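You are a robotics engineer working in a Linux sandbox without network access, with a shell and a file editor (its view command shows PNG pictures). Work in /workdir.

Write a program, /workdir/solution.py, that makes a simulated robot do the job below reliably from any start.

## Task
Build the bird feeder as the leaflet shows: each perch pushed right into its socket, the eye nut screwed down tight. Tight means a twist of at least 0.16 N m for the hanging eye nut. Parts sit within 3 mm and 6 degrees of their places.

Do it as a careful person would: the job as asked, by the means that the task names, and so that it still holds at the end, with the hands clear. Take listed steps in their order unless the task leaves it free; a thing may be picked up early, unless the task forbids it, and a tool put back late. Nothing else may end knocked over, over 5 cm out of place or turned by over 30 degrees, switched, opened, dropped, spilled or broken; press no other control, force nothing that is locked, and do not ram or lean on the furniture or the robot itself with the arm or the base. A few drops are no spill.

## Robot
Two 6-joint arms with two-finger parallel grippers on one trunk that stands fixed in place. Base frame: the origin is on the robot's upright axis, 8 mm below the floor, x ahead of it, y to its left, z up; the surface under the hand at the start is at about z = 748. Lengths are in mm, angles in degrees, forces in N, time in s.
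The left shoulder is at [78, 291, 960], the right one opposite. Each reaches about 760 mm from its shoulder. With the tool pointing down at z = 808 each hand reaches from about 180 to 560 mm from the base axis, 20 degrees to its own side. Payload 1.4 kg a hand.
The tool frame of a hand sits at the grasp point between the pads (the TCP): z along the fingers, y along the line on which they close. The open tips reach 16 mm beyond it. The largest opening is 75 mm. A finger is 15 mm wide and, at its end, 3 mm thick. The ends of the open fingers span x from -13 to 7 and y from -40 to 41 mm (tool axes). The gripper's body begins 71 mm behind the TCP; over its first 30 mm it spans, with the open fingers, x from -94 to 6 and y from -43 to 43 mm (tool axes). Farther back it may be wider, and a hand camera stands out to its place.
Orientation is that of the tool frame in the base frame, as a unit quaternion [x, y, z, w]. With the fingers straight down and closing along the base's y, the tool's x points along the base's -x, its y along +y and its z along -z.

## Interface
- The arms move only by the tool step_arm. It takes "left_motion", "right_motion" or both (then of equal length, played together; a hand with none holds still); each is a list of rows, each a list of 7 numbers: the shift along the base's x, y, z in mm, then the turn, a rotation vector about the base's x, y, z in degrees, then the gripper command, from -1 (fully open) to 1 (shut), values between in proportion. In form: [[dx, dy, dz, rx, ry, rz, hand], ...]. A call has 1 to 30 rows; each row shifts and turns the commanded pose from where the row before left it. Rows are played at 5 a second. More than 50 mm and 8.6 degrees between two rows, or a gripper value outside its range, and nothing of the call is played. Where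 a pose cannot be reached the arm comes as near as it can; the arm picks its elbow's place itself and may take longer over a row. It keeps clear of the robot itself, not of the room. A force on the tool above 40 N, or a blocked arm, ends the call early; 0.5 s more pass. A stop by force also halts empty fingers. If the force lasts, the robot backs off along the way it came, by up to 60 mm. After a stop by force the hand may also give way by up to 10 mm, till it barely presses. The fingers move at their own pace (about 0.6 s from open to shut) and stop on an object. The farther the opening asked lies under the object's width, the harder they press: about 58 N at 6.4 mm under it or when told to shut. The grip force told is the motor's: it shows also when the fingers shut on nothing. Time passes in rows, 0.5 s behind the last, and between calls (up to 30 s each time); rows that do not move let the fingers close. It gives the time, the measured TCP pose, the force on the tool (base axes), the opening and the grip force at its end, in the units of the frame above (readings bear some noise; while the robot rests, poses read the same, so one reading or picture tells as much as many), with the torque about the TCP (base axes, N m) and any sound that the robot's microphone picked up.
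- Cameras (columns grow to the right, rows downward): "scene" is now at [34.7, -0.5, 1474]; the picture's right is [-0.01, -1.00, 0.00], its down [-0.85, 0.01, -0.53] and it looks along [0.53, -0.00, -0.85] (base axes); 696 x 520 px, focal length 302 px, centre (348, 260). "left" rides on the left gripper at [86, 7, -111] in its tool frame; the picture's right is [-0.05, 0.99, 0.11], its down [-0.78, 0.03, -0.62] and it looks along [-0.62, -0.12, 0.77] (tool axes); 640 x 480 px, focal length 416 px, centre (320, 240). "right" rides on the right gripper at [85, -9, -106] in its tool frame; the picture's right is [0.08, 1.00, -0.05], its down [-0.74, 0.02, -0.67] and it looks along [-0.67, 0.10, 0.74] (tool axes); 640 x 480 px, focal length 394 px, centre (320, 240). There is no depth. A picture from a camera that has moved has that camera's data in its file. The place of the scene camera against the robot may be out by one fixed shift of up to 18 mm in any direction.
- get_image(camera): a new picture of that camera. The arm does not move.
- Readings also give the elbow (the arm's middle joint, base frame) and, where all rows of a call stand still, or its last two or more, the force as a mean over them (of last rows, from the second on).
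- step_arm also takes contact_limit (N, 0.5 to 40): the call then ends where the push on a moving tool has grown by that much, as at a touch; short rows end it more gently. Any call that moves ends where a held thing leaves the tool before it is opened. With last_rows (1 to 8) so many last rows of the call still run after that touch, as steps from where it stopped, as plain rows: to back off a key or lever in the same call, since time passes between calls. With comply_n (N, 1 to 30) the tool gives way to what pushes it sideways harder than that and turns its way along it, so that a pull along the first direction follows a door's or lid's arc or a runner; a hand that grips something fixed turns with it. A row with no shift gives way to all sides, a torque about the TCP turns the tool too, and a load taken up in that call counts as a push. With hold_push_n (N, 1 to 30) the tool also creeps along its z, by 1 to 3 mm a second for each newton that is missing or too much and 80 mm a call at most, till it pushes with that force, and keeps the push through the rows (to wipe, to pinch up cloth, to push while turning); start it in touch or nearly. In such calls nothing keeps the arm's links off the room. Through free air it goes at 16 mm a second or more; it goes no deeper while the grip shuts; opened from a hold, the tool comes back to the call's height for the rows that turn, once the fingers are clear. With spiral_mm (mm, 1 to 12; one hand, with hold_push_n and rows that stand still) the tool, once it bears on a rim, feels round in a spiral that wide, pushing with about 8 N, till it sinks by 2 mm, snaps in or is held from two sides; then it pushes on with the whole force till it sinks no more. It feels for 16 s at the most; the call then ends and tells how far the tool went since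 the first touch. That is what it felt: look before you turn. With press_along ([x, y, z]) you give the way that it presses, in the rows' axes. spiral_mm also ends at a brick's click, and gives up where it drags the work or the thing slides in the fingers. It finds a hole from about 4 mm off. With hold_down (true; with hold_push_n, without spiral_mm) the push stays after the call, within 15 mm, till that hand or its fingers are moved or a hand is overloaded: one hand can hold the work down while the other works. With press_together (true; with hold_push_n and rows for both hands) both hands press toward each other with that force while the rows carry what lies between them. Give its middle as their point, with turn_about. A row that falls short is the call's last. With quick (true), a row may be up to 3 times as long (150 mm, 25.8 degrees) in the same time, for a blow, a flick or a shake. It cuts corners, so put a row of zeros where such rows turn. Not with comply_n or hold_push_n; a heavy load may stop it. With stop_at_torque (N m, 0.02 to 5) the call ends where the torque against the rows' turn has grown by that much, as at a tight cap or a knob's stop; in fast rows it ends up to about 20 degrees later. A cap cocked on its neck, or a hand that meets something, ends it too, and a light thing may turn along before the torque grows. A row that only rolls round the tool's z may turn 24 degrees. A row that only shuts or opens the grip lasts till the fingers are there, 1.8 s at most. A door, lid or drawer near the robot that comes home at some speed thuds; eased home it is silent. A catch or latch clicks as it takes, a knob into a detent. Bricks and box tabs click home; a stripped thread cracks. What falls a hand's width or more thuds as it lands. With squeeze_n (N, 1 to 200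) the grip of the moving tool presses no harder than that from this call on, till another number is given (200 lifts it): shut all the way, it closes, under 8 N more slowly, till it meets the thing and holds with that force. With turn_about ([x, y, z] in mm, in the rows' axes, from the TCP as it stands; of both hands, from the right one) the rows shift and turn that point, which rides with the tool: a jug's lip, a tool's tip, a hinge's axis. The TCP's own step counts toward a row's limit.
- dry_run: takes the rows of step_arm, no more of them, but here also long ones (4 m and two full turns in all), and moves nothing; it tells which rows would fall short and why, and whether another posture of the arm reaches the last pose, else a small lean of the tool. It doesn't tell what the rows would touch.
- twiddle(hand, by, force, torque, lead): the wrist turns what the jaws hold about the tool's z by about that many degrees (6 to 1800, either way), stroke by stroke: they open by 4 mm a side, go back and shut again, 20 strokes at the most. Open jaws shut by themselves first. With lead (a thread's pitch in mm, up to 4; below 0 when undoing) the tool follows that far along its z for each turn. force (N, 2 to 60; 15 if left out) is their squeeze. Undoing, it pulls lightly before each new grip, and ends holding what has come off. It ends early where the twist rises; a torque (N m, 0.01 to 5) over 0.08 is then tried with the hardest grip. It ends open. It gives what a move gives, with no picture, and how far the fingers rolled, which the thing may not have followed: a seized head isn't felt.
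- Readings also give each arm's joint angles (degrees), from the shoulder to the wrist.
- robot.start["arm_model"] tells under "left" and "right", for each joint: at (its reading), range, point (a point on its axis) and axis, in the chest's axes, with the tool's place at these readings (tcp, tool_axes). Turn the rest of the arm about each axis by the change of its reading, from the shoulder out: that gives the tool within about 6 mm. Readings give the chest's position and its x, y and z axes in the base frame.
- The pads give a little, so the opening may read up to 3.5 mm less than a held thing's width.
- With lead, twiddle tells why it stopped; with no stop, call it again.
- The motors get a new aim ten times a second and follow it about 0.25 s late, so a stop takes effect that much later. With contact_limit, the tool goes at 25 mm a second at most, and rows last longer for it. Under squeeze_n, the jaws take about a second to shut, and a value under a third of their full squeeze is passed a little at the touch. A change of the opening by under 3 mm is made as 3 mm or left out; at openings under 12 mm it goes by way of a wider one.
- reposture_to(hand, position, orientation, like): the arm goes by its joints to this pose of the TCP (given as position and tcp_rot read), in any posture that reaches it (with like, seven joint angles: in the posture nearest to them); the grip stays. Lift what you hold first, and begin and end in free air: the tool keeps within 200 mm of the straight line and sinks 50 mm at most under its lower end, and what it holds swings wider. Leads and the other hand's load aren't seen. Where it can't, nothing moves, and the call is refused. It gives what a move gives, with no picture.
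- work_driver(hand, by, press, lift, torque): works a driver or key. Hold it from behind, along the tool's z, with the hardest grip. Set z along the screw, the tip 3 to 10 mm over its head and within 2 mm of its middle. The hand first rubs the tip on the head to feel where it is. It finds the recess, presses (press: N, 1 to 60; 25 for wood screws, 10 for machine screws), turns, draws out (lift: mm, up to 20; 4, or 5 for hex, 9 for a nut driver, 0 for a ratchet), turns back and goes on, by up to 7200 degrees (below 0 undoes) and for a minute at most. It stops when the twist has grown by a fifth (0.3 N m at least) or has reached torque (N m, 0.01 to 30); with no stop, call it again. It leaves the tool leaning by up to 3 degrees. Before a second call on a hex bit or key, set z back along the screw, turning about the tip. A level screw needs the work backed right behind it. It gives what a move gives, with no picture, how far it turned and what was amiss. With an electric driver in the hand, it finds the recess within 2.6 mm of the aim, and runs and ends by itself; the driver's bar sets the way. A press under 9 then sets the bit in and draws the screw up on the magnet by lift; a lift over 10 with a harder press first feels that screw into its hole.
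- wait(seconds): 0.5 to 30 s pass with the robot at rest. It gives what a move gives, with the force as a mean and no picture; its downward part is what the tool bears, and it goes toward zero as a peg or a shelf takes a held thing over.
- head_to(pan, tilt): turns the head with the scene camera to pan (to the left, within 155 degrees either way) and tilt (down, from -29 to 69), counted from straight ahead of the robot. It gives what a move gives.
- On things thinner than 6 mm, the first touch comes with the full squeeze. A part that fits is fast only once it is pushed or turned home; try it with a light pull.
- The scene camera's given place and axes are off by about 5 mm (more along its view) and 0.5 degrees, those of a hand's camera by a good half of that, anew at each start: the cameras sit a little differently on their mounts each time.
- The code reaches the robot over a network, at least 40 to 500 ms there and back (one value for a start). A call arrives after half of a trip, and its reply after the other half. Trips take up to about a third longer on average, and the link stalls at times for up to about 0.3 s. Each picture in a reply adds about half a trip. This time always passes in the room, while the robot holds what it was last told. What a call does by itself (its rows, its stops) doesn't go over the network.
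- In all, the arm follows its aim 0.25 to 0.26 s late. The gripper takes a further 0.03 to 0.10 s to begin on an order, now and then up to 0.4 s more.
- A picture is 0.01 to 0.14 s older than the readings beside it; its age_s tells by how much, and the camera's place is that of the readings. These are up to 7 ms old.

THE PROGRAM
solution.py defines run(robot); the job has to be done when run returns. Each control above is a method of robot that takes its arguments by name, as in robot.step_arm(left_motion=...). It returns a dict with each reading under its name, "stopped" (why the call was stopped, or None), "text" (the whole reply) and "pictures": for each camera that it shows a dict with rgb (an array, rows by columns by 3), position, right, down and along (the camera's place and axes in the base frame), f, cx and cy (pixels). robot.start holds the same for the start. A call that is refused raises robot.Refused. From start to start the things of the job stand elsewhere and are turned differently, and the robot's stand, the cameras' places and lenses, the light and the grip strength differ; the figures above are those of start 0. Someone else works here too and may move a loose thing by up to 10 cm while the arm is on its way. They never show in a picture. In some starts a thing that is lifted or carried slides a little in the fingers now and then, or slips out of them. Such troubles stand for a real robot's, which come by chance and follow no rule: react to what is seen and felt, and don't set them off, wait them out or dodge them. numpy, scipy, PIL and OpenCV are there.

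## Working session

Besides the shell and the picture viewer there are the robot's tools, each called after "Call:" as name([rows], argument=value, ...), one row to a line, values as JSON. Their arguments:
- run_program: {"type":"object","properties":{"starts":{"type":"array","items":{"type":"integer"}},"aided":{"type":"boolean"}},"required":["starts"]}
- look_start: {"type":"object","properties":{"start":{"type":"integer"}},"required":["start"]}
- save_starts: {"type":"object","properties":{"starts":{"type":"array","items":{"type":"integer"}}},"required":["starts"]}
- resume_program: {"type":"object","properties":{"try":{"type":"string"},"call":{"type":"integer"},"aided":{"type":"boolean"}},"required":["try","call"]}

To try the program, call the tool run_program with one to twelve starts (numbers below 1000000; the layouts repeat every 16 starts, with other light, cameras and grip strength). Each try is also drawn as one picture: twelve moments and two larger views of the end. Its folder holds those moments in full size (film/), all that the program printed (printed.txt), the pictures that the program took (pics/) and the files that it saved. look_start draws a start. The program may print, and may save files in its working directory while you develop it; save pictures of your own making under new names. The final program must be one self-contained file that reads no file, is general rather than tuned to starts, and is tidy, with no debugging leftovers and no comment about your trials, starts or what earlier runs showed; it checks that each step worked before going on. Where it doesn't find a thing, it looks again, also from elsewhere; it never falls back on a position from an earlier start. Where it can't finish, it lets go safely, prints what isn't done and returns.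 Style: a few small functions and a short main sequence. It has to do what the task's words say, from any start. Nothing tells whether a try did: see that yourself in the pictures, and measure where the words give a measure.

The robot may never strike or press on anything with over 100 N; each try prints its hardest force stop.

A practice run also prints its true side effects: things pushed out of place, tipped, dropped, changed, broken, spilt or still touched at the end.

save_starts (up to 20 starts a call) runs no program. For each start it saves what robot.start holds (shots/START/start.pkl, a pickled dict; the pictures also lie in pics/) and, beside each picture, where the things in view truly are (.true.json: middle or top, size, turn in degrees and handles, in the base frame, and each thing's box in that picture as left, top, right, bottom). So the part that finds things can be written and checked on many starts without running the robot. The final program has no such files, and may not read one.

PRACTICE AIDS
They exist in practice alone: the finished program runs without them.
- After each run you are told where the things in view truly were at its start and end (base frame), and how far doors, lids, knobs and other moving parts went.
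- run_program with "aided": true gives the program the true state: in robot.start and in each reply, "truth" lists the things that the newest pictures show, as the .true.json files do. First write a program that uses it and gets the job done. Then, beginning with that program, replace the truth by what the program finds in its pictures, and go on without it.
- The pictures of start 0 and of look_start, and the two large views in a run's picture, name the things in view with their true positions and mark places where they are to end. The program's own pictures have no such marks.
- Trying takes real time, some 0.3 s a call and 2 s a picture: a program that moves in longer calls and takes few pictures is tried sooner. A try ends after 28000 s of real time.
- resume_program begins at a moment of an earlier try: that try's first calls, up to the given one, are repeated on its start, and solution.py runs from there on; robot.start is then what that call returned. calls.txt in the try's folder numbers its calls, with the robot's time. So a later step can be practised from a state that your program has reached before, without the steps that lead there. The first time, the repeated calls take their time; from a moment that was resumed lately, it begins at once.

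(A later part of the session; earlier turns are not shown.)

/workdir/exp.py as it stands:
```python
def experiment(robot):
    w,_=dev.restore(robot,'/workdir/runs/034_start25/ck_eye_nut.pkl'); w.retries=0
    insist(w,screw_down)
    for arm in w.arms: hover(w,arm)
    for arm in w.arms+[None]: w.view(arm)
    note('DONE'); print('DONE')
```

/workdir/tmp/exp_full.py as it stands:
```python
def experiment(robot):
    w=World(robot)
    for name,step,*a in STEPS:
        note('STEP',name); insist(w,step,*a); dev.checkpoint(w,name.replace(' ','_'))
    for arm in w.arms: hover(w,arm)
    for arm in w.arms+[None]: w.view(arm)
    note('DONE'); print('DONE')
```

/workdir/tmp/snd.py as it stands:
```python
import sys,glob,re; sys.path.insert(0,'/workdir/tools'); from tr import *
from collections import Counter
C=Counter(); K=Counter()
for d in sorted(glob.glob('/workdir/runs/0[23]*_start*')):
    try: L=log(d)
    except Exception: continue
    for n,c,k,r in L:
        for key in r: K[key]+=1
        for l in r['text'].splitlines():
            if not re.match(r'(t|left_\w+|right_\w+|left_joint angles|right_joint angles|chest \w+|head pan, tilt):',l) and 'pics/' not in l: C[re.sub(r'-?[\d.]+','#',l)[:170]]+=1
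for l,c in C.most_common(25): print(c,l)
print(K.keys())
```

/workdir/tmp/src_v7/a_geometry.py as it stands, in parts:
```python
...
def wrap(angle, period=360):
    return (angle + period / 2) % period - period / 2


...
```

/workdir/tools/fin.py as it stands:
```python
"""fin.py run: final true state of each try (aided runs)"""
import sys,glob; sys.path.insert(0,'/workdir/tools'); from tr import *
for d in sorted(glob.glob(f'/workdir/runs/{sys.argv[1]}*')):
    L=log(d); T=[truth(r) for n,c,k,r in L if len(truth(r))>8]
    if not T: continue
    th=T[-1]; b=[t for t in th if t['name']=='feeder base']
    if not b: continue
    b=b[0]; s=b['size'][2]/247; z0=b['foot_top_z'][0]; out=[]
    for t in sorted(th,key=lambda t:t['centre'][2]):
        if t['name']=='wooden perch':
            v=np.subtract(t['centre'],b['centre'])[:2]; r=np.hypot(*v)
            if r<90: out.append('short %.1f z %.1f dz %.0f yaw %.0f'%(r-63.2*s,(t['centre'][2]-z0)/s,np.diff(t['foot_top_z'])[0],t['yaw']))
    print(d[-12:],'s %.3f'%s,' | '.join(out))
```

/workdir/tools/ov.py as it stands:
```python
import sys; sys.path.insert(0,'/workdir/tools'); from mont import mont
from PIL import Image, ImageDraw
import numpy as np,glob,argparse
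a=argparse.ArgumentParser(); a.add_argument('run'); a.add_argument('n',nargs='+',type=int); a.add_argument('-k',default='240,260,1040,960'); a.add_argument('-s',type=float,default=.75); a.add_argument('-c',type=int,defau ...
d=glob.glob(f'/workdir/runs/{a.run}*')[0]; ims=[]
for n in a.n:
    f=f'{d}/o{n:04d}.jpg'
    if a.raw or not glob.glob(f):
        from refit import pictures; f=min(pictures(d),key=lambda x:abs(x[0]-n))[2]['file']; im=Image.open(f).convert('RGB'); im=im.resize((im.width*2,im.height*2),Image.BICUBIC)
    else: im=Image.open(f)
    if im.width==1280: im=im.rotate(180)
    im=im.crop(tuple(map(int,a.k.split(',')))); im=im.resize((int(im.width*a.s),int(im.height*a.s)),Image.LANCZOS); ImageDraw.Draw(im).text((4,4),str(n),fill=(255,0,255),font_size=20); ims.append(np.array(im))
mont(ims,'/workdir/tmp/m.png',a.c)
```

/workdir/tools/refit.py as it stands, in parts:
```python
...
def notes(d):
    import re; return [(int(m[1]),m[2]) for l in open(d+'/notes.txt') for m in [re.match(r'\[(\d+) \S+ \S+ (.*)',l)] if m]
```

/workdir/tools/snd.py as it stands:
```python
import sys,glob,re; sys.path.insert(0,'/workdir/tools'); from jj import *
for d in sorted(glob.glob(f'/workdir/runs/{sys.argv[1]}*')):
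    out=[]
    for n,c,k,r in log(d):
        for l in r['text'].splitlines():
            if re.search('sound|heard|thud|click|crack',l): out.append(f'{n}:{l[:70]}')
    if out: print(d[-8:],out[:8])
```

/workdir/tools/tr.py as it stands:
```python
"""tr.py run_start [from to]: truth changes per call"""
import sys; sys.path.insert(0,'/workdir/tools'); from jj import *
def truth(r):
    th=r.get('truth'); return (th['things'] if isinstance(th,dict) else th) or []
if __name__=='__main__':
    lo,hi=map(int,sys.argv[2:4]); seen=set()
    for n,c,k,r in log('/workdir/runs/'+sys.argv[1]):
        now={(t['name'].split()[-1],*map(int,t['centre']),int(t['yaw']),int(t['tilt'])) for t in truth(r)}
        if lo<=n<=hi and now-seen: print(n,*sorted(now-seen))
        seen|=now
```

```bash
cd /workdir && cat > tmp/nz.py <<'E'
import sys; sys.path.insert(0,'/workdir/tools'); from refit import *
from tr import truth
d='/workdir/runs/'+sys.argv[1]; cur={}; tot=None; last=None; N=dict(notes(d))
for n,c,k,r in log(d):
    for t in truth(r): cur[t['name']]=t
    if all(k in cur for k in ('hanging eye nut','feeder base','rain roof')):
        nut,b,ro=cur['hanging eye nut'],cur['feeder base'],cur['rain roof']
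        rel=nut['yaw']-b['yaw']; tot=rel if tot is None else tot+S.wrap(rel-tot)
        row=(round(tot),b['yaw'],round(S.wrap(ro['yaw']-b['yaw'])),nut['foot_top_z'],ro['foot_top_z'],nut['centre'],b['centre'],b['foot_top_z'])
        if row!=last and n>=int(sys.argv[2]): print(n,*row,N.get(n,'')[:40])
        last=row
E
python tmp/nz.py 035_start25 715; python - <<'E'
import sys; sys.path.insert(0,'/workdir/tools'); from refit import *
for n,c,k,r in log('/workdir/runs/035_start25'):
    if n==761: print([t for t in r['truth'] if 'nut' in t['name']] if isinstance(r['truth'],list) else r['truth']); print(r['text'])
E
```

```text
715 -1383 178.0 75 [980.0, 1024.0] [943.0, 979.0] [612.0, -65.0, 1002.0] [612.0, -66.0, 869.0] [747.0, 991.0] STROKE 18.97 5.8
716 -1383 178.0 75 [980.0, 1024.0] [943.0, 979.0] [612.0, -66.0, 1002.0] [612.0, -66.0, 869.0] [747.0, 991.0] 
717 -1466 178.0 75 [980.0, 1023.0] [943.0, 979.0] [612.0, -65.0, 1001.0] [612.0, -65.0, 869.0] [747.0, 991.0] 
722 -1460 178.0 75 [980.0, 1023.0] [943.0, 979.0] [612.0, -65.0, 1001.0] [612.0, -65.0, 869.0] [747.0, 991.0] settle [ 0.27  0.01  0.17 -0.1  -0.3   0
725 -1561 178.0 75 [979.0, 1023.0] [943.0, 979.0] [612.0, -65.0, 1001.0] [612.0, -65.0, 869.0] [747.0, 991.0] 
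731 -1568 178.0 75 [979.0, 1023.0] [943.0, 979.0] [612.0, -65.0, 1001.0] [612.0, -65.0, 869.0] [747.0, 991.0] STROKE 23.38 5.8
733 -1647 178.0 75 [979.0, 1023.0] [943.0, 979.0] [612.0, -65.0, 1001.0] [612.0, -65.0, 869.0] [747.0, 991.0] 
738 -1642 178.0 75 [979.0, 1023.0] [943.0, 979.0] [612.0, -65.0, 1001.0] [612.0, -65.0, 869.0] [747.0, 991.0] settle [ 0.3  -0.21 -1.04 -0.2   0.09 -0
741 -1742 177.0 75 [979.0, 1023.0] [943.0, 979.0] [613.0, -64.0, 1001.0] [613.0, -64.0, 869.0] [747.0, 991.0] 
742 -1742 177.0 75 [979.0, 1023.0] [943.0, 979.0] [612.0, -64.0, 1001.0] [613.0, -64.0, 869.0] [747.0, 991.0] 
743 -1742 177.0 75 [979.0, 1023.0] [943.0, 979.0] [613.0, -64.0, 1001.0] [613.0, -64.0, 869.0] [747.0, 991.0] 
747 -1747 177.0 75 [979.0, 1023.0] [943.0, 979.0] [614.0, -64.0, 1001.0] [614.0, -64.0, 869.0] [747.0, 991.0] STROKE 23.39 5.5
749 -1747 177.0 75 [979.0, 1023.0] [943.0, 979.0] [613.0, -64.0, 1001.0] [613.0, -64.0, 869.0] [747.0, 991.0] 
750 -1753 177.0 75 [979.0, 1022.0] [943.0, 979.0] [613.0, -64.0, 1001.0] [613.0, -64.0, 869.0] [747.0, 991.0] twist 42.06 0.2 5.5 0.08 [ 0.9 -0.5 14.3
751 -1759 177.0 75 [979.0, 1022.0] [943.0, 979.0] [613.0, -64.0, 1001.0] [613.0, -64.0, 869.0] [747.0, 991.0] twist 35.51 0.14 5.5 0.06 [ 0.7 -0.1 15.
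752 -1766 177.0 75 [979.0, 1022.0] [943.0, 979.0] [613.0, -64.0, 1001.0] [613.0, -64.0, 869.0] [747.0, 991.0] twist 28.96 0.2 5.5 0.14 [ 1.3  0.  15.7
753 -1771 176.0 75 [979.0, 1023.0] [943.0, 979.0] [614.0, -64.0, 1001.0] [613.0, -64.0, 869.0] [747.0, 991.0] twist 22.41 0.33 5.5 0.29 [-4.3 -2.6 13.
754 -1774 173.0 75 [979.0, 1022.0] [943.0, 979.0] [614.0, -60.0, 1001.0] [614.0, -60.0, 869.0] [747.0, 991.0] twist 15.86 0.19 5.5 0.19 [-4.7 -2.  17.
755 -1779 172.0 75 [979.0, 1022.0] [943.0, 979.0] [614.0, -58.0, 1001.0] [614.0, -58.0, 869.0] [747.0, 991.0] twist 9.31 0.23 5.5 0.26 [-4.3 -2.8 16.3
756 -1784 170.0 75 [979.0, 1023.0] [943.0, 979.0] [614.0, -56.0, 1001.0] [614.0, -56.0, 869.0] [747.0, 991.0] twist 2.76 0.25 5.5 0.3 [-6.7 -2.9 15.2]
757 -1786 167.0 75 [979.0, 1022.0] [943.0, 979.0] [615.0, -52.0, 1001.0] [615.0, -52.0, 869.0] [747.0, 991.0] twist -3.8 0.18 5.5 0.26 [-1.6 -0.5 16.3
758 -1790 165.0 75 [979.0, 1022.0] [943.0, 979.0] [616.0, -51.0, 1001.0] [616.0, -51.0, 869.0] [747.0, 991.0] twist -10.35 0.29 5.5 0.4 [-6.5 -2.5 14.
759 -1794 163.0 75 [979.0, 1022.0] [943.0, 979.0] [616.0, -48.0, 1001.0] [616.0, -48.0, 869.0] [747.0, 991.0] twist -16.9 0.25 5.5 0.38 [-2.9 -0.5 16.
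760 -1797 160.0 75 [979.0, 1022.0] [943.0, 979.0] [618.0, -46.0, 1001.0] [618.0, -46.0, 869.0] [747.0, 991.0] twist -23.45 0.28 5.5 0.42 [-2.6 -0.8 15
761 -1800 158.0 75 [979.0, 1022.0] [943.0, 979.0] [620.0, -44.0, 1001.0] [620.0, -44.0, 869.0] [747.0, 991.0] twist -30.0 0.29 5.8 0.45 [-2.5 -0.1 15.
762 -1800 157.0 75 [979.0, 1022.0] [943.0, 979.0] [620.0, -44.0, 1001.0] [620.0, -44.0, 869.0] [747.0, 991.0] 
767 -1800 157.0 75 [979.0, 1023.0] [943.0, 980.0] [622.0, -44.0, 1001.0] [621.0, -44.0, 870.0] [747.0, 992.0] STROKE 95.85 29.5
769 -1801 158.0 75 [979.0, 1022.0] [943.0, 979.0] [620.0, -44.0, 1001.0] [620.0, -44.0, 869.0] [747.0, 991.0] 
770 -1803 158.0 75 [979.0, 1022.0] [943.0, 979.0] [620.0, -44.0, 1001.0] [620.0, -44.0, 869.0] [747.0, 991.0] twist 65.2 0.4 29.5 0.24 [ 4.1  0.7 14. 
771 -1804 158.0 74 [979.0, 1022.0] [943.0, 979.0] [620.0, -44.0, 1001.0] [620.0, -44.0, 869.0] [747.0, 991.0] twist 58.4 0.32 29.5 0.16 [ 2.2  1.4 15.
772 -1807 157.0 75 [979.0, 1022.0] [943.0, 979.0] [620.0, -44.0, 1001.0] [620.0, -44.0, 869.0] [747.0, 991.0] twist 51.6 0.33 29.5 0.2 [-1.7 -0.4 13.6
773 -1808 157.0 75 [979.0, 1022.0] [943.0, 979.0] [620.0, -44.0, 1001.0] [620.0, -44.0, 869.0] [747.0, 991.0] twist 44.8 0.11 29.0 0.02 [ 0.8  1.2 14.
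776 -1808 158.0 75 [979.0, 1022.0] [943.0, 979.0] [620.0, -44.0, 1001.0] [620.0, -44.0, 869.0] [747.0, 991.0] 
781 -1808 157.0 75 [979.0, 1022.0] [943.0, 979.0] [620.0, -43.0, 1001.0] [620.0, -43.0, 869.0] [747.0, 991.0] STROKE 145.35 28.5
783 -1808 157.0 74 [979.0, 1022.0] [943.0, 979.0] [620.0, -43.0, 1001.0] [620.0, -43.0, 869.0] [747.0, 991.0] 
784 -1812 154.0 75 [979.0, 1022.0] [943.0, 979.0] [619.0, -45.0, 1001.0] [619.0, -45.0, 869.0] [747.0, 991.0] twist 65.2 0.38 28.5 0.2 [ 1.4  0.6 14.4
785 -1814 151.0 75 [979.0, 1022.0] [943.0, 979.0] [618.0, -46.0, 1001.0] [618.0, -46.0, 869.0] [747.0, 991.0] twist 58.4 0.58 28.5 0.43 [ 4.  -0.9 14.
786 -1817 148.0 75 [979.0, 1022.0] [943.0, 979.0] [616.0, -46.0, 1001.0] [616.0, -46.0, 869.0] [747.0, 991.0] twist 51.6 0.48 28.5 0.36 [ 1.  -0.3 14.
787 -1818 148.0 75 [979.0, 1022.0] [943.0, 979.0] [616.0, -46.0, 1001.0] [616.0, -46.0, 869.0] [747.0, 991.0] 
[{'name': 'hanging eye nut', 'centre': [620.0, -44.0, 1001.0], 'size': [33.0, 20.0, 44.0], 'yaw': 158.0, 'tilt': 0, 'foot_top_z': [979.0, 1022.0]}]
t: 1621.4
left_position: [496.2, 134.2, 1097.9]
left_tcp_rot: [0.473, 0.794, -0.192, 0.329]
left_contact_force: [-3.7, 0.5, -2.4]
left_torque: [0.01, 0.0, 0.04]
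left_grip_width: 74.8
left_gripper_force: 0.1
left_joint angles: [13.0, 26.6, 0.0, 50.6, 69.3, 58.3, -38.9]
left_elbow: [195.1, 268.9, 1196.0]
right_position: [629.1, -51.6, 993.3]
right_tcp_rot: [0.142, 0.796, -0.147, 0.569]
right_contact_force: [-2.5, -0.1, 15.6]
right_torque: [-0.2, 0.03, 0.45]
right_grip_width: 5.8
right_gripper_force: 50.2
right_joint angles: [35.4, 50.5, 0.0, 53.5, 18.9, 145.3, 23.7]
right_elbow: [242.1, -170.9, 1128.0]
right joints allow a turn about the tool's z of: [90.0, -150.0]
chest position: [-0.4, 0.2, 960.0]
chest axes: [[1.0, 0.0, 0.0003], [0.0, 1.0, -0.0001], [-0.0003, 0.0001, 1.0]]
head pan, tilt: [-28.0, 56.0]
```

```bash
cd /workdir && cp tmp/exp_full.py exp.py && cp -r src tmp/src_v8; python tools/snd.py 035 | tail -5; for d in runs/0{28,29,30,31,32,33,34}_*; do [ -f $d/notes.txt ] && echo "$(basename $d): $(grep -E 'TROUBLE|STOPPED' $d/notes.txt | head -3 | cut -c1-90 | tr '\n' '|') $(tail -1 $d/notes.txt | cut -c1-40)"; done; du -sh runs; df -h /workdir | tail -1
```

```text
028_start3:  [25 t34 w19] after reposture mid lag [-0
029_start0: [117 t160 w155] TROUBLE the jaws missed the perch|[134 t191 w175] TROUBLE the perch is not where it was|[151 t218 w193] TROUBLE the perch is not where it was| 
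029_start15: [237 t322 w333] STOPPED t: 321.9|[237 t322 w333] TROUBLE a move ended early (out of reach)|[241 t330 w349] STOPPED t: 330.3| 
029_start3: [175 t235 w262] TROUBLE a perch is not home|[246 t336 w401] TROUBLE a perch is not home|[260 t361 w417] STOPPED t: 360.9| 
029_start9: [84 t149 w117] TROUBLE the ring is not where it was|[104 t191 w143] TROUBLE the ring is not where it was|[124 t234 w170] TROUBLE the ring is not where it was| 
032_start0: [190 t354 w452] TROUBLE the perch is not where it was|[487 t925 w1540] TROUBLE the left arm is held back|[492 t938 w1565] TROUBLE the left arm is held back| 
032_start15: [181 t343 w415] TROUBLE a perch is not home|[389 t772 w1073] TROUBLE the perch is not where it was| 
032_start3: [219 t391 w521] TROUBLE a perch is not home|[306 t573 w862] TROUBLE the right arm is held back|[326 t608 w922] TROUBLE there is no way to shift the perch| 
032_start9: [400 t888 w1382] TROUBLE a perch is not home| 
033_start100:  [34 t55 w47] CHECKPOINT mapping_the_tabl
033_start101:  [34 t52 w45] CHECKPOINT mapping_the_tabl
033_start102:  [34 t51 w48] CHECKPOINT mapping_the_tabl
033_start103:  [34 t50 w44] CHECKPOINT mapping_the_tabl
033_start104:  [34 t61 w50] CHECKPOINT mapping_the_tabl
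033_start105:  [34 t53 w46] CHECKPOINT mapping_the_tabl
033_start106:  [34 t44 w40] CHECKPOINT mapping_the_tabl
033_start107:  [34 t48 w44] CHECKPOINT mapping_the_tabl
033_start96:  [34 t49 w43] CHECKPOINT mapping_the_tabl
033_start97:  [34 t51 w43] CHECKPOINT mapping_the_tabl
033_start98:  [34 t53 w45] CHECKPOINT mapping_the_tabl
033_start99:  [34 t49 w45] CHECKPOINT mapping_the_tabl
034_start16: [405 t758 w1134] TROUBLE the jaws missed the lid| [750 t1400 w2227] DONE
034_start17: [157 t344 w493] TROUBLE the left arm is held back| [885 t1848 w2915] DONE
034_start18: [99 t223 w257] STOPPED stopped in row 1 (left hand): the held thing left the tool; the com|[100 t224 w257] TROUBLE a move ended early (stopped in row 1 (left hand): the held thing l|[106 t240 w268] TROUBLE the right arm is held back| 
034_start19:  [682 t1344 w2036] DONE
034_start25: [479 t1006 w1468] TROUBLE the lid is not where it was|[628 t1336 w1993] STOPPED stopped in row 1 (right hand): the held thing left the tool; the|[629 t1337 w1994] TROUBLE a move ended early (stopped in row 1 (right hand): the held thin| 
034_start31:  [716 t1508 w2348] DONE
2.3G	runs
/dev/vda        252G  4.0G   78G   5% /
```

Call:
run_program(starts=[20,21,22,23,24,26,27,28,29,30,34,41], aided=true)

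```text
start 20: the program ran to its end; ended at 733 s after 418 calls; force stops 0; side effects: none; picture: runs/036_start20/film.png
truly, at the start (base frame, mm): feeder base middle [366.0, 108.0, 860.0], turned 155.0 degrees; seed cone middle [289.0, 362.0, 759.0], turned -154.0 degrees; port ring middle [401.0, 233.0, 770.0], turned 10.0 degrees; wooden perch middle [289.0, -93.0, 758.0], turned -91.0 degrees; wooden perch middle [327.0, -93.0, 758.0], turned 90.0 degrees; seed tube middle [410.0, 338.0, 766.0], turned -41.0 degrees; port ring middle [543.0, 164.0, 770.0], turned -8.0 degrees; wooden perch middle [366.0, -93.0, 758.0], turned 90.0 degrees; wooden perch middle [405.0, -93.0, 758.0], turned -90.0 degrees; seed tube middle [378.0, 466.0, 766.0], turned -98.0 degrees; tube lid middle [334.0, -221.0, 753.0], turned -171.0 degrees; rain roof middle [551.0, -13.0, 759.0], turned 153.0 degrees; hanging eye nut middle [498.0, -200.0, 749.0], turned 50.0 degrees; perch rest middle [347.0, -93.0, 750.0], turned -90.0 degrees
truly, at the end (base frame, mm): feeder base middle [365.0, 108.0, 860.0], turned 156.0 degrees; seed cone middle [364.0, 109.0, 762.0], turned 176.0 degrees; port ring middle [365.0, 109.0, 774.0], turned -41.0 degrees; wooden perch middle [288.0, -93.0, 758.0], turned -91.0 degrees; wooden perch middle [402.0, 66.0, 755.0], turned 157.0 degrees; seed tube middle [410.0, 338.0, 766.0], turned -41.0 degrees; port ring middle [543.0, 164.0, 770.0], turned -8.0 degrees; wooden perch middle [319.0, 149.0, 760.0], turned 138.0 degrees; wooden perch middle [405.0, -93.0, 758.0], turned -90.0 degrees; seed tube middle [378.0, 466.0, 766.0], turned -98.0 degrees; tube lid middle [334.0, -221.0, 753.0], turned -171.0 degrees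; rain roof middle [551.0, -13.0, 759.0], turned 153.0 degrees; hanging eye nut middle [498.0, -200.0, 749.0], turned 50.0 degrees; perch rest middle [347.0, -93.0, 750.0], turned -90.0 degrees; leaflet middle [795.0, 93.0, 879.0], turned -100.0 degrees
sol.Trouble: the tube is not where it was

start 21: the program ran to its end; ended at 1614 s after 791 calls; force stops 0; side effects: none; picture: runs/036_start21/film.png
truly, at the start (base frame, mm): feeder base middle [456.0, -102.0, 863.0], turned 160.0 degrees; seed cone middle [420.0, 133.0, 754.0], turned -34.0 degrees; port ring middle [641.0, 149.0, 766.0], turned -70.0 degrees; wooden perch middle [374.0, -235.0, 753.0], turned 83.0 degrees; wooden perch middle [408.0, -240.0, 753.0], turned -101.0 degrees; seed tube middle [577.0, 6.0, 762.0], turned 85.0 degrees; port ring middle [702.0, -70.0, 766.0], turned 54.0 degrees; wooden perch middle [442.0, -244.0, 753.0], turned 83.0 degrees; wooden perch middle [476.0, -249.0, 753.0], turned 86.0 degrees; seed tube middle [454.0, 275.0, 762.0], turned -53.0 degrees; rain roof middle [621.0, -209.0, 755.0], turned -7.0 degrees; perch rest middle [425.0, -242.0, 744.0], turned -97.0 degrees
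truly, at the end (base frame, mm): feeder base middle [454.0, -102.0, 863.0], turned 159.0 degrees; port ring middle [453.0, -102.0, 868.0], turned -33.0 degrees; wooden perch middle [398.0, -67.0, 756.0], turned 149.0 degrees; wooden perch middle [396.0, -65.0, 853.0], turned -34.0 degrees; seed tube middle [454.0, -102.0, 820.0], turned 125.0 degrees; port ring middle [454.0, -102.0, 771.0], turned -32.0 degrees; rain roof middle [455.0, -101.0, 960.0], turned -19.0 degrees; hanging eye nut middle [454.0, -102.0, 1001.0], turned 85.0 degrees
DONE

start 22: the program ran to its end; ended at 1731 s after 747 calls; force stops 0; side effects: none; picture: runs/036_start22/film.png
truly, at the start (base frame, mm): feeder base middle [468.0, 106.0, 863.0], turned -19.0 degrees; seed cone middle [470.0, 240.0, 761.0], turned 110.0 degrees; port ring middle [494.0, 347.0, 772.0], turned -8.0 degrees; wooden perch middle [367.0, -160.0, 760.0], turned 83.0 degrees; wooden perch middle [406.0, -157.0, 760.0], turned 83.0 degrees; seed tube middle [371.0, 282.0, 768.0], turned 53.0 degrees; port ring middle [569.0, 298.0, 772.0], turned -104.0 degrees; wooden perch middle [442.0, -161.0, 760.0], turned -97.0 degrees; wooden perch middle [478.0, -165.0, 760.0], turned -97.0 degrees; seed tube middle [388.0, 447.0, 768.0], turned 16.0 degrees; tube lid middle [482.0, -275.0, 756.0], turned -40.0 degrees; rain roof middle [588.0, -110.0, 761.0], turned -44.0 degrees; hanging eye nut middle [706.0, -214.0, 752.0], turned -15.0 degrees; perch rest middle [424.0, -159.0, 752.0], turned -97.0 degrees
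truly, at the end (base frame, mm): feeder base middle [472.0, 106.0, 863.0], turned -21.0 degrees; port ring middle [471.0, 106.0, 867.0], turned -82.0 degrees; wooden perch middle [464.0, 166.0, 763.0], turned 97.0 degrees; wooden perch middle [462.0, 167.0, 853.0], turned 97.0 degrees; seed tube middle [471.0, 106.0, 822.0], turned 26.0 degrees; port ring middle [471.0, 106.0, 777.0], turned -83.0 degrees; wooden perch middle [480.0, 45.0, 853.0], turned -81.0 degrees; wooden perch middle [478.0, 44.0, 763.0], turned -84.0 degrees; rain roof middle [471.0, 106.0, 953.0], turned -16.0 degrees; hanging eye nut middle [472.0, 106.0, 991.0], turned 126.0 degrees
DONE

start 23: the program ran to its end; ended at 544 s after 301 calls; force stops 0; side effects: none; picture: runs/036_start23/film.png
truly, at the start (base frame, mm): feeder base middle [504.0, -155.0, 858.0], turned -117.0 degrees; seed cone middle [341.0, -185.0, 756.0], turned -103.0 degrees; port ring middle [480.0, 238.0, 768.0], turned -62.0 degrees; wooden perch middle [336.0, -286.0, 756.0], turned 77.0 degrees; wooden perch middle [369.0, -294.0, 756.0], turned 77.0 degrees; seed tube middle [692.0, -189.0, 764.0], turned 159.0 degrees; port ring middle [686.0, 80.0, 768.0], turned 63.0 degrees; wooden perch middle [402.0, -301.0, 756.0], turned 74.0 degrees; wooden perch middle [435.0, -309.0, 756.0], turned 77.0 degrees; seed tube middle [487.0, 59.0, 764.0], turned 119.0 degrees; tube lid middle [536.0, -495.0, 751.0], turned 65.0 degrees; rain roof middle [583.0, -313.0, 757.0], turned 179.0 degrees; hanging eye nut middle [380.0, -392.0, 747.0], turned 102.0 degrees; perch rest middle [385.0, -298.0, 748.0], turned -103.0 degrees
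truly, at the end (base frame, mm): feeder base middle [504.0, -155.0, 858.0], turned -117.0 degrees; seed cone middle [505.0, -155.0, 760.0], turned -156.0 degrees; port ring middle [480.0, 238.0, 768.0], turned -62.0 degrees; wooden perch middle [336.0, -286.0, 756.0], turned 77.0 degrees; port ring middle [620.0, 95.0, 768.0], turned 98.0 degrees; seed tube middle [487.0, 59.0, 764.0], turned 119.0 degrees; tube lid middle [536.0, -495.0, 751.0], turned 65.0 degrees; rain roof middle [583.0, -313.0, 757.0], turned 179.0 degrees; leaflet middle [874.0, -134.0, 883.0], turned -105.0 degrees; perch rest middle [385.0, -298.0, 748.0], turned -103.0 degrees
sol.Trouble: the ring is not where it was

start 24: the program ran to its end; ended at 1232 s after 520 calls; force stops 0; side effects: bf tube2 on the floor; bf perch4 is still touched; picture: runs/036_start24/film.png
truly, at the start (base frame, mm): feeder base middle [534.0, -105.0, 878.0], turned -14.0 degrees; seed cone middle [387.0, 74.0, 767.0], turned -107.0 degrees; port ring middle [477.0, 95.0, 779.0], turned -38.0 degrees; wooden perch middle [327.0, -226.0, 765.0], turned 76.0 degrees; wooden perch middle [360.0, -235.0, 765.0], turned 76.0 degrees; seed tube middle [725.0, 28.0, 775.0], turned 140.0 degrees; port ring middle [523.0, 262.0, 779.0], turned 159.0 degrees; wooden perch middle [393.0, -243.0, 765.0], turned -107.0 degrees; wooden perch middle [426.0, -251.0, 765.0], turned 76.0 degrees; seed tube middle [477.0, 389.0, 775.0], turned -90.0 degrees; tube lid middle [321.0, -405.0, 761.0], turned -110.0 degrees; rain roof middle [562.0, -343.0, 767.0], turned -88.0 degrees; hanging eye nut middle [432.0, -337.0, 757.0], turned 95.0 degrees; perch rest middle [376.0, -239.0, 756.0],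 turned -104.0 degrees
truly, at the end (base frame, mm): feeder base middle [543.0, 131.0, 878.0], turned 14.0 degrees; port ring middle [544.0, 132.0, 784.0], turned -76.0 degrees; wooden perch middle [327.0, -226.0, 765.0], turned 76.0 degrees; wooden perch middle [360.0, -235.0, 765.0], turned 76.0 degrees; seed tube middle [725.0, 28.0, 775.0], turned 140.0 degrees; port ring middle [482.0, 475.0, 779.0], turned -146.0 degrees; wooden perch middle [393.0, -243.0, 765.0], turned -107.0 degrees; wooden perch middle [29.0, -547.0, 1048.0], turned -96.0 degrees; tube lid middle [321.0, -405.0, 761.0], turned -110.0 degrees; rain roof middle [562.0, -343.0, 767.0], turned -88.0 degrees; hanging eye nut middle [432.0, -337.0, 757.0], turned 95.0 degrees
sol.Trouble: a ring is nowhere to be seen

start 26: the program ran to its end; ended at 953 s after 454 calls; force stops 0; side effects: none; picture: runs/036_start26/film.png
truly, at the start (base frame, mm): feeder base middle [495.0, 115.0, 867.0], turned 114.0 degrees; seed cone middle [356.0, 462.0, 766.0], turned -29.0 degrees; port ring middle [686.0, 51.0, 777.0], turned 51.0 degrees; wooden perch middle [403.0, -45.0, 764.0], turned -73.0 degrees; wooden perch middle [437.0, -36.0, 764.0], turned 105.0 degrees; seed tube middle [612.0, 316.0, 773.0], turned -169.0 degrees; port ring middle [429.0, 323.0, 777.0], turned 169.0 degrees; wooden perch middle [471.0, -27.0, 764.0], turned -71.0 degrees; wooden perch middle [504.0, -17.0, 764.0], turned 105.0 degrees; seed tube middle [486.0, 415.0, 773.0], turned -74.0 degrees; tube lid middle [414.0, -273.0, 761.0], turned 38.0 degrees; rain roof middle [691.0, -199.0, 766.0], turned -82.0 degrees; hanging eye nut middle [684.0, -336.0, 757.0], turned -176.0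 degrees; perch rest middle [454.0, -31.0, 756.0], turned -75.0 degrees
truly, at the end (base frame, mm): feeder base middle [510.0, 112.0, 867.0], turned 118.0 degrees; port ring middle [510.0, 112.0, 782.0], turned 179.0 degrees; wooden perch middle [403.0, -45.0, 764.0], turned -73.0 degrees; wooden perch middle [437.0, -36.0, 764.0], turned 105.0 degrees; seed tube middle [612.0, 316.0, 773.0], turned -169.0 degrees; port ring middle [429.0, 323.0, 777.0], turned 169.0 degrees; wooden perch middle [575.0, 110.0, 767.0], turned 177.0 degrees; seed tube middle [486.0, 415.0, 773.0], turned -74.0 degrees; tube lid middle [414.0, -273.0, 761.0], turned 38.0 degrees; rain roof middle [691.0, -199.0, 766.0], turned -82.0 degrees; hanging eye nut middle [684.0, -336.0, 757.0], turned -176.0 degrees; perch rest middle [454.0, -31.0, 756.0], turned -75.0 degrees; leaflet middle [880.0, 195.0, 876.0], turned -81.0 degrees; mealworms pot middle [911.0, 481.0, 791.0], turned -137.0 degrees
sol.Trouble: a perch is not home

start 27: the program ran to its end; ended at 1995 s after 918 calls; force stops 0; side effects: none; picture: runs/036_start27/film.png
truly, at the start (base frame, mm): feeder base middle [592.0, 36.0, 853.0], turned -116.0 degrees; seed cone middle [345.0, -221.0, 748.0], turned 104.0 degrees; port ring middle [468.0, 162.0, 759.0], turned -27.0 degrees; wooden perch middle [366.0, -126.0, 747.0], turned 101.0 degrees; wooden perch middle [400.0, -119.0, 747.0], turned 101.0 degrees; seed tube middle [401.0, 297.0, 755.0], turned -80.0 degrees; port ring middle [509.0, 246.0, 759.0], turned -24.0 degrees; wooden perch middle [434.0, -113.0, 747.0], turned 101.0 degrees; wooden perch middle [468.0, -106.0, 747.0], turned -79.0 degrees; seed tube middle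 [438.0, 425.0, 755.0], turned -137.0 degrees; tube lid middle [682.0, 179.0, 743.0], turned -58.0 degrees; rain roof middle [605.0, -208.0, 749.0], turned -137.0 degrees; hanging eye nut middle [440.0, -309.0, 739.0], turned -7.0 degrees; perch rest middle [417.0, -116.0, 739.0], turned -79.0 degrees
truly, at the end (base frame, mm): feeder base middle [595.0, 42.0, 853.0], turned -123.0 degrees; port ring middle [594.0, 42.0, 764.0], turned -75.0 degrees; wooden perch middle [578.0, 103.0, 843.0], turned 104.0 degrees; wooden perch middle [610.0, -20.0, 750.0], turned 104.0 degrees; seed tube middle [594.0, 42.0, 811.0], turned -118.0 degrees; port ring middle [594.0, 41.0, 857.0], turned -76.0 degrees; wooden perch middle [609.0, -20.0, 843.0], turned 104.0 degrees; wooden perch middle [578.0, 103.0, 750.0], turned -75.0 degrees; seed tube middle [594.0, 42.0, 904.0], turned 113.0 degrees; rain roof middle [594.0, 42.0, 945.0], turned -115.0 degrees; hanging eye nut middle [595.0, 42.0, 985.0], turned 23.0 degrees
DONE

start 28: the program ran to its end; ended at 1563 s after 786 calls; force stops 0; side effects: none; picture: runs/036_start28/film.png
truly, at the start (base frame, mm): feeder base middle [472.0, -67.0, 874.0], turned -117.0 degrees; seed cone middle [639.0, 38.0, 764.0], turned -149.0 degrees; port ring middle [626.0, 244.0, 776.0], turned -101.0 degrees; wooden perch middle [432.0, -201.0, 761.0], turned -86.0 degrees; wooden perch middle [466.0, -199.0, 761.0], turned 94.0 degrees; seed tube middle [637.0, 409.0, 771.0], turned 160.0 degrees; port ring middle [467.0, 163.0, 776.0], turned 177.0 degrees; wooden perch middle [499.0, -196.0, 761.0], turned 94.0 degrees; wooden perch middle [533.0, -194.0, 761.0], turned -86.0 degrees; seed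 tube middle [512.0, 351.0, 771.0], turned -175.0 degrees; tube lid middle [653.0, -122.0, 758.0], turned -39.0 degrees; rain roof middle [757.0, -324.0, 764.0], turned -11.0 degrees; hanging eye nut middle [546.0, -346.0, 754.0], turned -6.0 degrees; perch rest middle [483.0, -198.0, 752.0], turned -86.0 degrees
truly, at the end (base frame, mm): feeder base middle [477.0, -67.0, 874.0], turned -121.0 degrees; port ring middle [475.0, -67.0, 879.0], turned -102.0 degrees; wooden perch middle [490.0, -1.0, 766.0], turned -101.0 degrees; wooden perch middle [460.0, -132.0, 864.0], turned 77.0 degrees; port ring middle [476.0, -67.0, 781.0], turned 78.0 degrees; wooden perch middle [458.0, -148.0, 765.0], turned 76.0 degrees; wooden perch middle [489.0, -1.0, 864.0], turned 79.0 degrees; seed tube middle [475.0, -67.0, 830.0], turned 145.0 degrees; rain roof middle [477.0, -68.0, 971.0], turned -24.0 degrees; hanging eye nut middle [477.0, -67.0, 1013.0], turned 0.0 degrees
DONE

start 29: the program ran to its end; ended at 1502 s after 706 calls; force stops 0; side effects: none; picture: runs/036_start29/film.png
truly, at the start (base frame, mm): feeder base middle [470.0, 15.0, 878.0], turned 103.0 degrees; seed cone middle [560.0, 193.0, 768.0], turned 27.0 degrees; port ring middle [372.0, 245.0, 780.0], turned -33.0 degrees; wooden perch middle [247.0, -182.0, 765.0], turned 93.0 degrees; wooden perch middle [284.0, -180.0, 765.0], turned 93.0 degrees; seed tube middle [482.0, 410.0, 776.0], turned 68.0 degrees; port ring middle [572.0, 351.0, 780.0], turned -27.0 degrees; wooden perch middle [322.0, -178.0, 765.0], turned -87.0 degrees; wooden perch middle [359.0, -153.0, 765.0], turned 83.0 degrees; seed tube middle [317.0, 134.0, 776.0], turned 29.0 degrees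; tube lid middle [308.0, -381.0, 762.0], turned -28.0 degrees; rain roof middle [492.0, -191.0, 768.0], turned 112.0 degrees; hanging eye nut middle [437.0, -359.0, 758.0], turned 177.0 degrees; perch rest middle [303.0, -179.0, 757.0], turned -87.0 degrees
truly, at the end (base frame, mm): feeder base middle [470.0, 15.0, 878.0], turned 101.0 degrees; port ring middle [470.0, 16.0, 785.0], turned -112.0 degrees; wooden perch middle [442.0, -44.0, 868.0], turned 66.0 degrees; wooden perch middle [494.0, 78.0, 868.0], turned 67.0 degrees; port ring middle [468.0, 17.0, 883.0], turned -113.0 degrees; wooden perch middle [495.0, 77.0, 770.0], turned -112.0 degrees; wooden perch middle [444.0, -46.0, 770.0], turned 67.0 degrees; seed tube middle [469.0, 16.0, 834.0], turned -22.0 degrees; rain roof middle [469.0, 15.0, 976.0], turned 82.0 degrees; hanging eye nut middle [470.0, 15.0, 1017.0], turned 50.0 degrees
DONE

start 30: the program ran to its end; ended at 1948 s after 868 calls; force stops 0; side effects: none; picture: runs/036_start30/film.png
truly, at the start (base frame, mm): feeder base middle [490.0, 262.0, 867.0], turned -67.0 degrees; seed cone middle [475.0, -114.0, 762.0], turned 105.0 degrees; port ring middle [292.0, 247.0, 773.0], turned -77.0 degrees; wooden perch middle [314.0, -20.0, 761.0], turned -71.0 degrees; wooden perch middle [348.0, -8.0, 761.0], turned -71.0 degrees; seed tube middle [370.0, 437.0, 769.0], turned 140.0 degrees; port ring middle [462.0, 500.0, 773.0], turned -22.0 degrees; wooden perch middle [382.0, 3.0, 761.0], turned -71.0 degrees; wooden perch middle [415.0, 15.0, 761.0], turned -70.0 degrees; seed tube middle [297.0, 604.0, 769.0], turned -28.0 degrees; tube lid middle [262.0, 469.0, 756.0], turned 97.0 degrees;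 rain roof middle [556.0, 93.0, 762.0], turned 3.0 degrees; hanging eye nut middle [583.0, -87.0, 752.0], turned 167.0 degrees; perch rest middle [365.0, -3.0, 752.0], turned -71.0 degrees
truly, at the end (base frame, mm): feeder base middle [493.0, 263.0, 867.0], turned -68.0 degrees; port ring middle [492.0, 262.0, 778.0], turned -88.0 degrees; wooden perch middle [490.0, 325.0, 857.0], turned -89.0 degrees; wooden perch middle [583.0, 209.0, 748.0], turned -73.0 degrees; seed tube middle [492.0, 262.0, 825.0], turned 130.0 degrees; port ring middle [492.0, 262.0, 872.0], turned -88.0 degrees; wooden perch middle [495.0, 198.0, 764.0], turned 93.0 degrees; wooden perch middle [490.0, 326.0, 764.0], turned -88.0 degrees; seed tube middle [493.0, 262.0, 918.0], turned -59.0 degrees; rain roof middle [492.0, 262.0, 960.0], turned -24.0 degrees; hanging eye nut middle [493.0, 263.0, 1000.0], turned -110.0 degrees
DONE

start 34: the program ran to its end; ended at 1263 s after 604 calls; force stops 0; side effects: none; picture: runs/036_start34/film.png
truly, at the start (base frame, mm): feeder base middle [492.0, 113.0, 861.0], turned 3.0 degrees; seed cone middle [430.0, 407.0, 757.0], turned -165.0 degrees; port ring middle [544.0, 505.0, 768.0], turned 66.0 degrees; wooden perch middle [431.0, -48.0, 755.0], turned 104.0 degrees; wooden perch middle [465.0, -30.0, 755.0], turned 99.0 degrees; seed tube middle [367.0, 202.0, 764.0], turned -98.0 degrees; port ring middle [575.0, 369.0, 768.0], turned -57.0 degrees; wooden perch middle [498.0, -12.0, 754.0], turned 88.0 degrees; wooden perch middle [537.0, -19.0, 755.0], turned 99.0 degrees; tube lid middle [471.0, 269.0, 751.0], turned 9.0 degrees; rain roof middle [638.0, -26.0, 757.0], turned -87.0 degrees; hanging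 eye nut middle [574.0, -158.0, 747.0], turned -18.0 degrees; perch rest middle [483.0, -28.0, 747.0], turned -81.0 degrees
truly, at the end (base frame, mm): feeder base middle [492.0, 113.0, 861.0], turned 2.0 degrees; seed cone middle [492.0, 114.0, 761.0], turned 175.0 degrees; port ring middle [544.0, 505.0, 768.0], turned 66.0 degrees; wooden perch middle [431.0, -48.0, 755.0], turned 104.0 degrees; wooden perch middle [463.0, -32.0, 755.0], turned 98.0 degrees; seed tube middle [367.0, 202.0, 764.0], turned -98.0 degrees; port ring middle [493.0, 113.0, 773.0], turned -110.0 degrees; wooden perch middle [491.0, -16.0, 753.0], turned 69.0 degrees; wooden perch middle [536.0, -19.0, 755.0], turned 99.0 degrees; seed tube middle [563.0, -261.0, 764.0], turned -146.0 degrees; tube lid middle [471.0, 269.0, 751.0], turned 9.0 degrees; rain roof middle [638.0, -26.0, 757.0], turned -87.0 degrees; perch rest middle [482.0, -28.0, 747.0], turned -81.0 degrees; leaflet middle [844.0, 174.0, 878.0], turned -97.0 degrees
sol.Trouble: the jaws missed the perch

start 41: the program ran to its end; ended at 1954 s after 956 calls; force stops 0; side effects: none; picture: runs/036_start41/film.png
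truly, at the start (base frame, mm): feeder base middle [607.0, -66.0, 869.0], turned 177.0 degrees; seed cone middle [458.0, 197.0, 764.0], turned 119.0 degrees; port ring middle [586.0, 106.0, 776.0], turned 92.0 degrees; wooden perch middle [357.0, -230.0, 762.0], turned -94.0 degrees; wooden perch middle [394.0, -232.0, 762.0], turned -94.0 degrees; seed tube middle [425.0, 69.0, 772.0], turned 18.0 degrees; port ring middle [651.0, 257.0, 776.0], turned -111.0 degrees; wooden perch middle [431.0, -235.0, 762.0], turned -91.0 degrees; wooden perch middle [469.0, -237.0, 762.0], turned -94.0 degrees; seed tube middle [493.0, 344.0, 772.0], turned 63.0 degrees; tube lid middle [439.0, -128.0, 759.0], turned 166.0 degrees; rain roof middle [583.0, -257.0, 765.0], turned -98.0 degrees; hanging eye nut middle [461.0, -367.0, 755.0], turned -15.0 degrees; perch rest middle [413.0, -233.0, 754.0], turned -94.0 degrees
truly, at the end (base frame, mm): feeder base middle [617.0, -44.0, 869.0], turned 154.0 degrees; port ring middle [617.0, -45.0, 781.0], turned 76.0 degrees; wooden perch middle [633.0, 17.0, 766.0], turned -105.0 degrees; seed tube middle [616.0, -45.0, 827.0], turned 99.0 degrees; port ring middle [617.0, -45.0, 873.0], turned 77.0 degrees; wooden perch middle [604.0, -107.0, 859.0], turned -102.0 degrees; wooden perch middle [602.0, -106.0, 766.0], turned -103.0 degrees; seed tube middle [617.0, -45.0, 920.0], turned 137.0 degrees; rain roof middle [617.0, -44.0, 961.0], turned -121.0 degrees; hanging eye nut middle [617.0, -44.0, 1001.0], turned 156.0 degrees; leaflet middle [839.0, -19.0, 879.0], turned -107.0 degrees; perch rest middle [414.0, -233.0, 754.0], turned -94.0 degrees
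sol.Trouble: a move ended early (out of reach)
```

```bash
cd /workdir; for d in runs/036_*; do echo "== $(basename $d)"; grep -E 'TROUBLE|LOST|WIDE|LAG' $d/notes.txt | head -9 | sed 's/ t[0-9]* w[0-9]*\]/]/' | cut -c1-100; done; cat tools/n.sh; python tools/fin.py 036
```

```text
== 036_start20
[23] LOST nut 0.76 0.55 [ 479.2  -184.44  757.3 ]
[202] TROUBLE the tube is not where it was
[246] TROUBLE the tube is not where it was
[289] TROUBLE the tube is not where it was
[332] TROUBLE the tube is not where it was
[375] TROUBLE the tube is not where it was
[418] TROUBLE the tube is not where it was
== 036_start21
[189] seek base [0.38 0.81 0.78] WIDE
[263] seek ring [0.43 0.67 0.65] WIDE
[275] seek base [0.41 0.76 0.77] WIDE
[395] TROUBLE a perch is not home
[481] TROUBLE the lid is not where it was
[495] TROUBLE the lid is not where it was
[606] seek nut [0.44 0.86] WIDE
== 036_start22
[202] TROUBLE the tube is not where it was
[418] seek base [0.64 0.8  0.79] WIDE
[467] seek roof [0.46 0.93] WIDE
[497] seek base [0.57 0.82 0.83] WIDE
[505] seek base [0.47 0.81 0.68] WIDE
[534] seek nut [0.45 0.72 0.44] WIDE
== 036_start23
[10] LOST tube 0.62 0.52 [ 678.99 -207.44  743.33]
[12] LOST perch 0.15 0 [ 426.57 -321.49  750.79]
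[12] LOST nut 0.83 0.59 [ 343.   -403.74  757.31]
[74] TROUBLE a move ended early (stopped in row 4 (left hand): the held thing left the tool; the com
[120] TROUBLE the ring is not where it was
[166] TROUBLE the ring is not where it was
[211] TROUBLE the ring is not where it was
[256] TROUBLE the ring is not where it was
[301] TROUBLE the ring is not where it was
== 036_start24
[12] LOST perch 0.38 0.55 [ 430.48 -265.17  755.13]
[23] LOST tube 0.84 0.57 [728.23  19.41 744.83]
[80] seek ring [0.27 0.85 0.84] WIDE
[84] seek base [0.31 0.89] WIDE
[89] seek base [0.35 0.88] WIDE
[94] seek base [0.32 0.91] WIDE
[99] seek base [0.32 0.9 ] WIDE
[102] seek base [0.3 0.9] WIDE
[106] seek base [0.32 0.9 ] WIDE
== 036_start26
[32] TROUBLE the cone is not where it was
[81] seek base [0.41 0.71 0.72] WIDE
[92] TROUBLE the jaws missed the ring
[181] seek base [0.45 0.8  0.59] WIDE
[186] seek perch [0.47 0.85] WIDE
[212] TROUBLE a perch is not home
[239] seek base [0.41 0.62 0.76] WIDE
[257] TROUBLE a perch is not home
[308] TROUBLE a perch is not home
== 036_start27
[21] LOST tube 0.51 0.53 [442.7  422.38 735.74]
[232] seek base [0.55 0.74 0.55] WIDE
[236] LAG [-12.54   6.48 -30.57   2.39   4.61  -0.65]
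[237] TROUBLE the left arm is held back
[273] LAG [-11.19   7.45 -26.14   2.1    4.25  -0.18]
[274] TROUBLE the left arm is held back
[282] seek base [0.36 0.68 0.62] WIDE
[310] LAG [-10.19   3.35 -22.32   1.78   3.52  -0.62]
[311] TROUBLE the left arm is held back
== 036_start28
[18] LOST perch 0.1 0.85 [861.48 652.83 763.27]
[342] TROUBLE a perch is not home
[542] TROUBLE there is no way to shift the nut
[553] TROUBLE there is no way to shift the nut
== 036_start29
[86] seek base [0.46 0.85 0.84] WIDE
[90] seek base [0.44 0.85 0.85] WIDE
[173] TROUBLE a move ended early (stopped in row 2 (left hand): the held thing left the tool; the co
[316] seek perch [0.54 0.89] WIDE
== 036_start30
[312] seek perch [0.54 0.72 0.75] WIDE
[381] seek perch [0.35 0.66 0.33] WIDE
[399] TROUBLE the perch does not go in
[466] seek perch [0.49 0.88] WIDE
[513] seek base [0.51 0.76 0.74] WIDE
[724] TROUBLE a move ended early (stopped in row 17 (left hand): the held thing left the tool; the c
== 036_start34
[10] LOST nut 0.75 0.55 [ 582.01 -133.96  754.78]
[40] LOST tube 0.65 0.52 [ 561.61 -241.3   741.66]
[70] LOST tube 0.67 0.56 [ 559.45 -242.62  741.69]
[90] TROUBLE a tube is nowhere to be seen
[101] LOST tube 0.66 0.52 [ 559.51 -242.81  741.7 ]
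[157] LOST tube 0.42 0.58 [748.68  12.91 741.71]
[161] LOST tube 0.66 0.53 [ 560.58 -242.52  741.77]
[185] LOST tube 0.67 0.54 [ 561.   -242.77  741.98]
[187] LOST tube 0.46 0.58 [364.75 220.19 741.93]
== 036_start41
[61] seek cone [0.48 0.48 0.73] WIDE
[257] TROUBLE the tube is not where it was
[300] LAG [-10.72  -5.09 -23.15  -1.48   3.56  -0.32]
[301] TROUBLE the right arm is held back
[456] seek base [0.46 0.77 0.72] WIDE
[605] seek base [0.6  0.83 0.85] WIDE
[674] seek base [0.51 0.77 0.76] WIDE
[679] seek base [0.52 0.77 0.58] WIDE
[780] TROUBLE a move ended early (stopped in row 19 (right hand): the held thing left the tool; the 
#!/bin/bash
# n.sh run start from to [width] [exclude]: notes between two call numbers
awk -v a=$3 -v b=$4 '/^\[[0-9]+ t/{n=substr($1,2)+0; if(n>=a&&n<=b){$2="";$3="";print}}' /workdir/runs/$1_start$2/notes.txt | tr -s ' ' | grep -vE "${6:-zzzz}" | cut -c2-${5:-140}
/036_start20 s 0.960 short -4.7 z 13.5 dz 23 yaw 157 | short 1.0 z 18.8 dz 13 yaw 138
/036_start21 s 1.032 short 0.8 z 19.4 dz 12 yaw 149 | short 3.5 z 113.3 dz 15 yaw -34 | short -0.3 z 113.3 dz 16 yaw -33
/036_start22 s 0.964 short -0.4 z 19.7 dz 11 yaw 97 | short 1.4 z 19.7 dz 11 yaw -84 | short 0.9 z 113.1 dz 14 yaw 97 | short 0.6 z 113.1 dz 14 yaw -81
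/036_start23 s 0.960 
/036_start24 s 1.049 
/036_start26 s 0.955 short 4.6 z 18.8 dz 16 yaw 177
/036_start27 s 0.992 short 1.1 z 19.2 dz 15 yaw 104 | short 0.6 z 19.2 dz 12 yaw -75 | short 0.6 z 112.9 dz 14 yaw 104 | short 0.9 z 112.9 dz 14 yaw 104
/036_start28 s 1.040 short 17.4 z 19.2 dz 14 yaw 76 | short 1.5 z 20.2 dz 15 yaw -101 | short 1.4 z 114.4 dz 13 yaw 77 | short 1.3 z 114.4 dz 13 yaw 79
/036_start29 s 1.040 short 1.1 z 19.2 dz 14 yaw -112 | short 0.6 z 19.2 dz 12 yaw 67 | short -0.5 z 113.4 dz 12 yaw 66 | short 1.7 z 113.4 dz 15 yaw 67
/036_start30 s 0.996 short 2.1 z 20.1 dz 15 yaw 93 | short 0.1 z 20.1 dz 12 yaw -88 | short -0.9 z 113.5 dz 14 yaw -89
/036_start34 s 0.988 
/036_start41 s 0.988 short 0.6 z 19.2 dz 14 yaw -105 | short 1.4 z 19.2 dz 14 yaw -103 | short -0.8 z 113.4 dz 12 yaw -103 | short 1.9 z 113.4 dz 14 yaw -102
```

```bash
cd /workdir && tools/n.sh 036 20 196 250 170 | head -24; python tools/ov.py 036_start20 202 246 -k 0,0,1280,960 -s 0.55 -c 2
```

```text
198 look198 left base:.90/1 ring:.85/1 perch:.95/16
198 oblique -3.78
198 stand by 50 240 20 0.86
200 look200 right base:.87/2 ring:.78/4 perch:.47/5!
200 PERCHED -3.82 -40.8
200 CHECKPOINT second_perch call 200
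200 STEP lower tube
200 FETCH tube 7.84 left 60.01 58.0
202 look202 left tube:.50/4 tube:.52/11
202 TROUBLE the tube is not where it was
208 look208 scene base:.73/0 cone:.80/1 ring:.69/1
208 seek base [0.74]
210 look208 scene base:.72/0 roof:.93/0 ring:.69/0 ring:.84/0 lid:.97/0 cone:.79/0 perch:.55/3 perch:.87/0 perch:.92/0 perch:.79/1 nut:.68/0 tube:.73/0
210 look210 scene base:.77/0 cone:.84/0 ring:.63/0
210 seek base [0.75]
212 look210 scene base:.77/0 roof:.95/0 ring:.62/0 ring:.81/0 lid:.96/0 cone:.84/0 perch:.60/1 perch:.84/0 perch:.90/0 perch:.85/0 nut:.89/1 tube:.74/0
212 look212 scene base:.74/0 cone:.93/0 ring:.72/0
212 seek base [0.8]
214 look212 scene base:.73/0 roof:.94/0 ring:.72/0 ring:.82/0 lid:.95/0 cone:.93/0 perch:.66/1 perch:.87/0 perch:.80/0 perch:.81/0 nut:.83/0 tube:.75/0
214 look214 left base:.64/1 base:.64/1! base:.64/1!
214 seek base [0.64 0. 0. ]
216 look214 left base:.63/0 roof:.91/7 ring:.80/1 lid:.85/0 nut:.87/1
216 look216 left base:.88/4 ring:.66/1
216 seek base [0.77]
```

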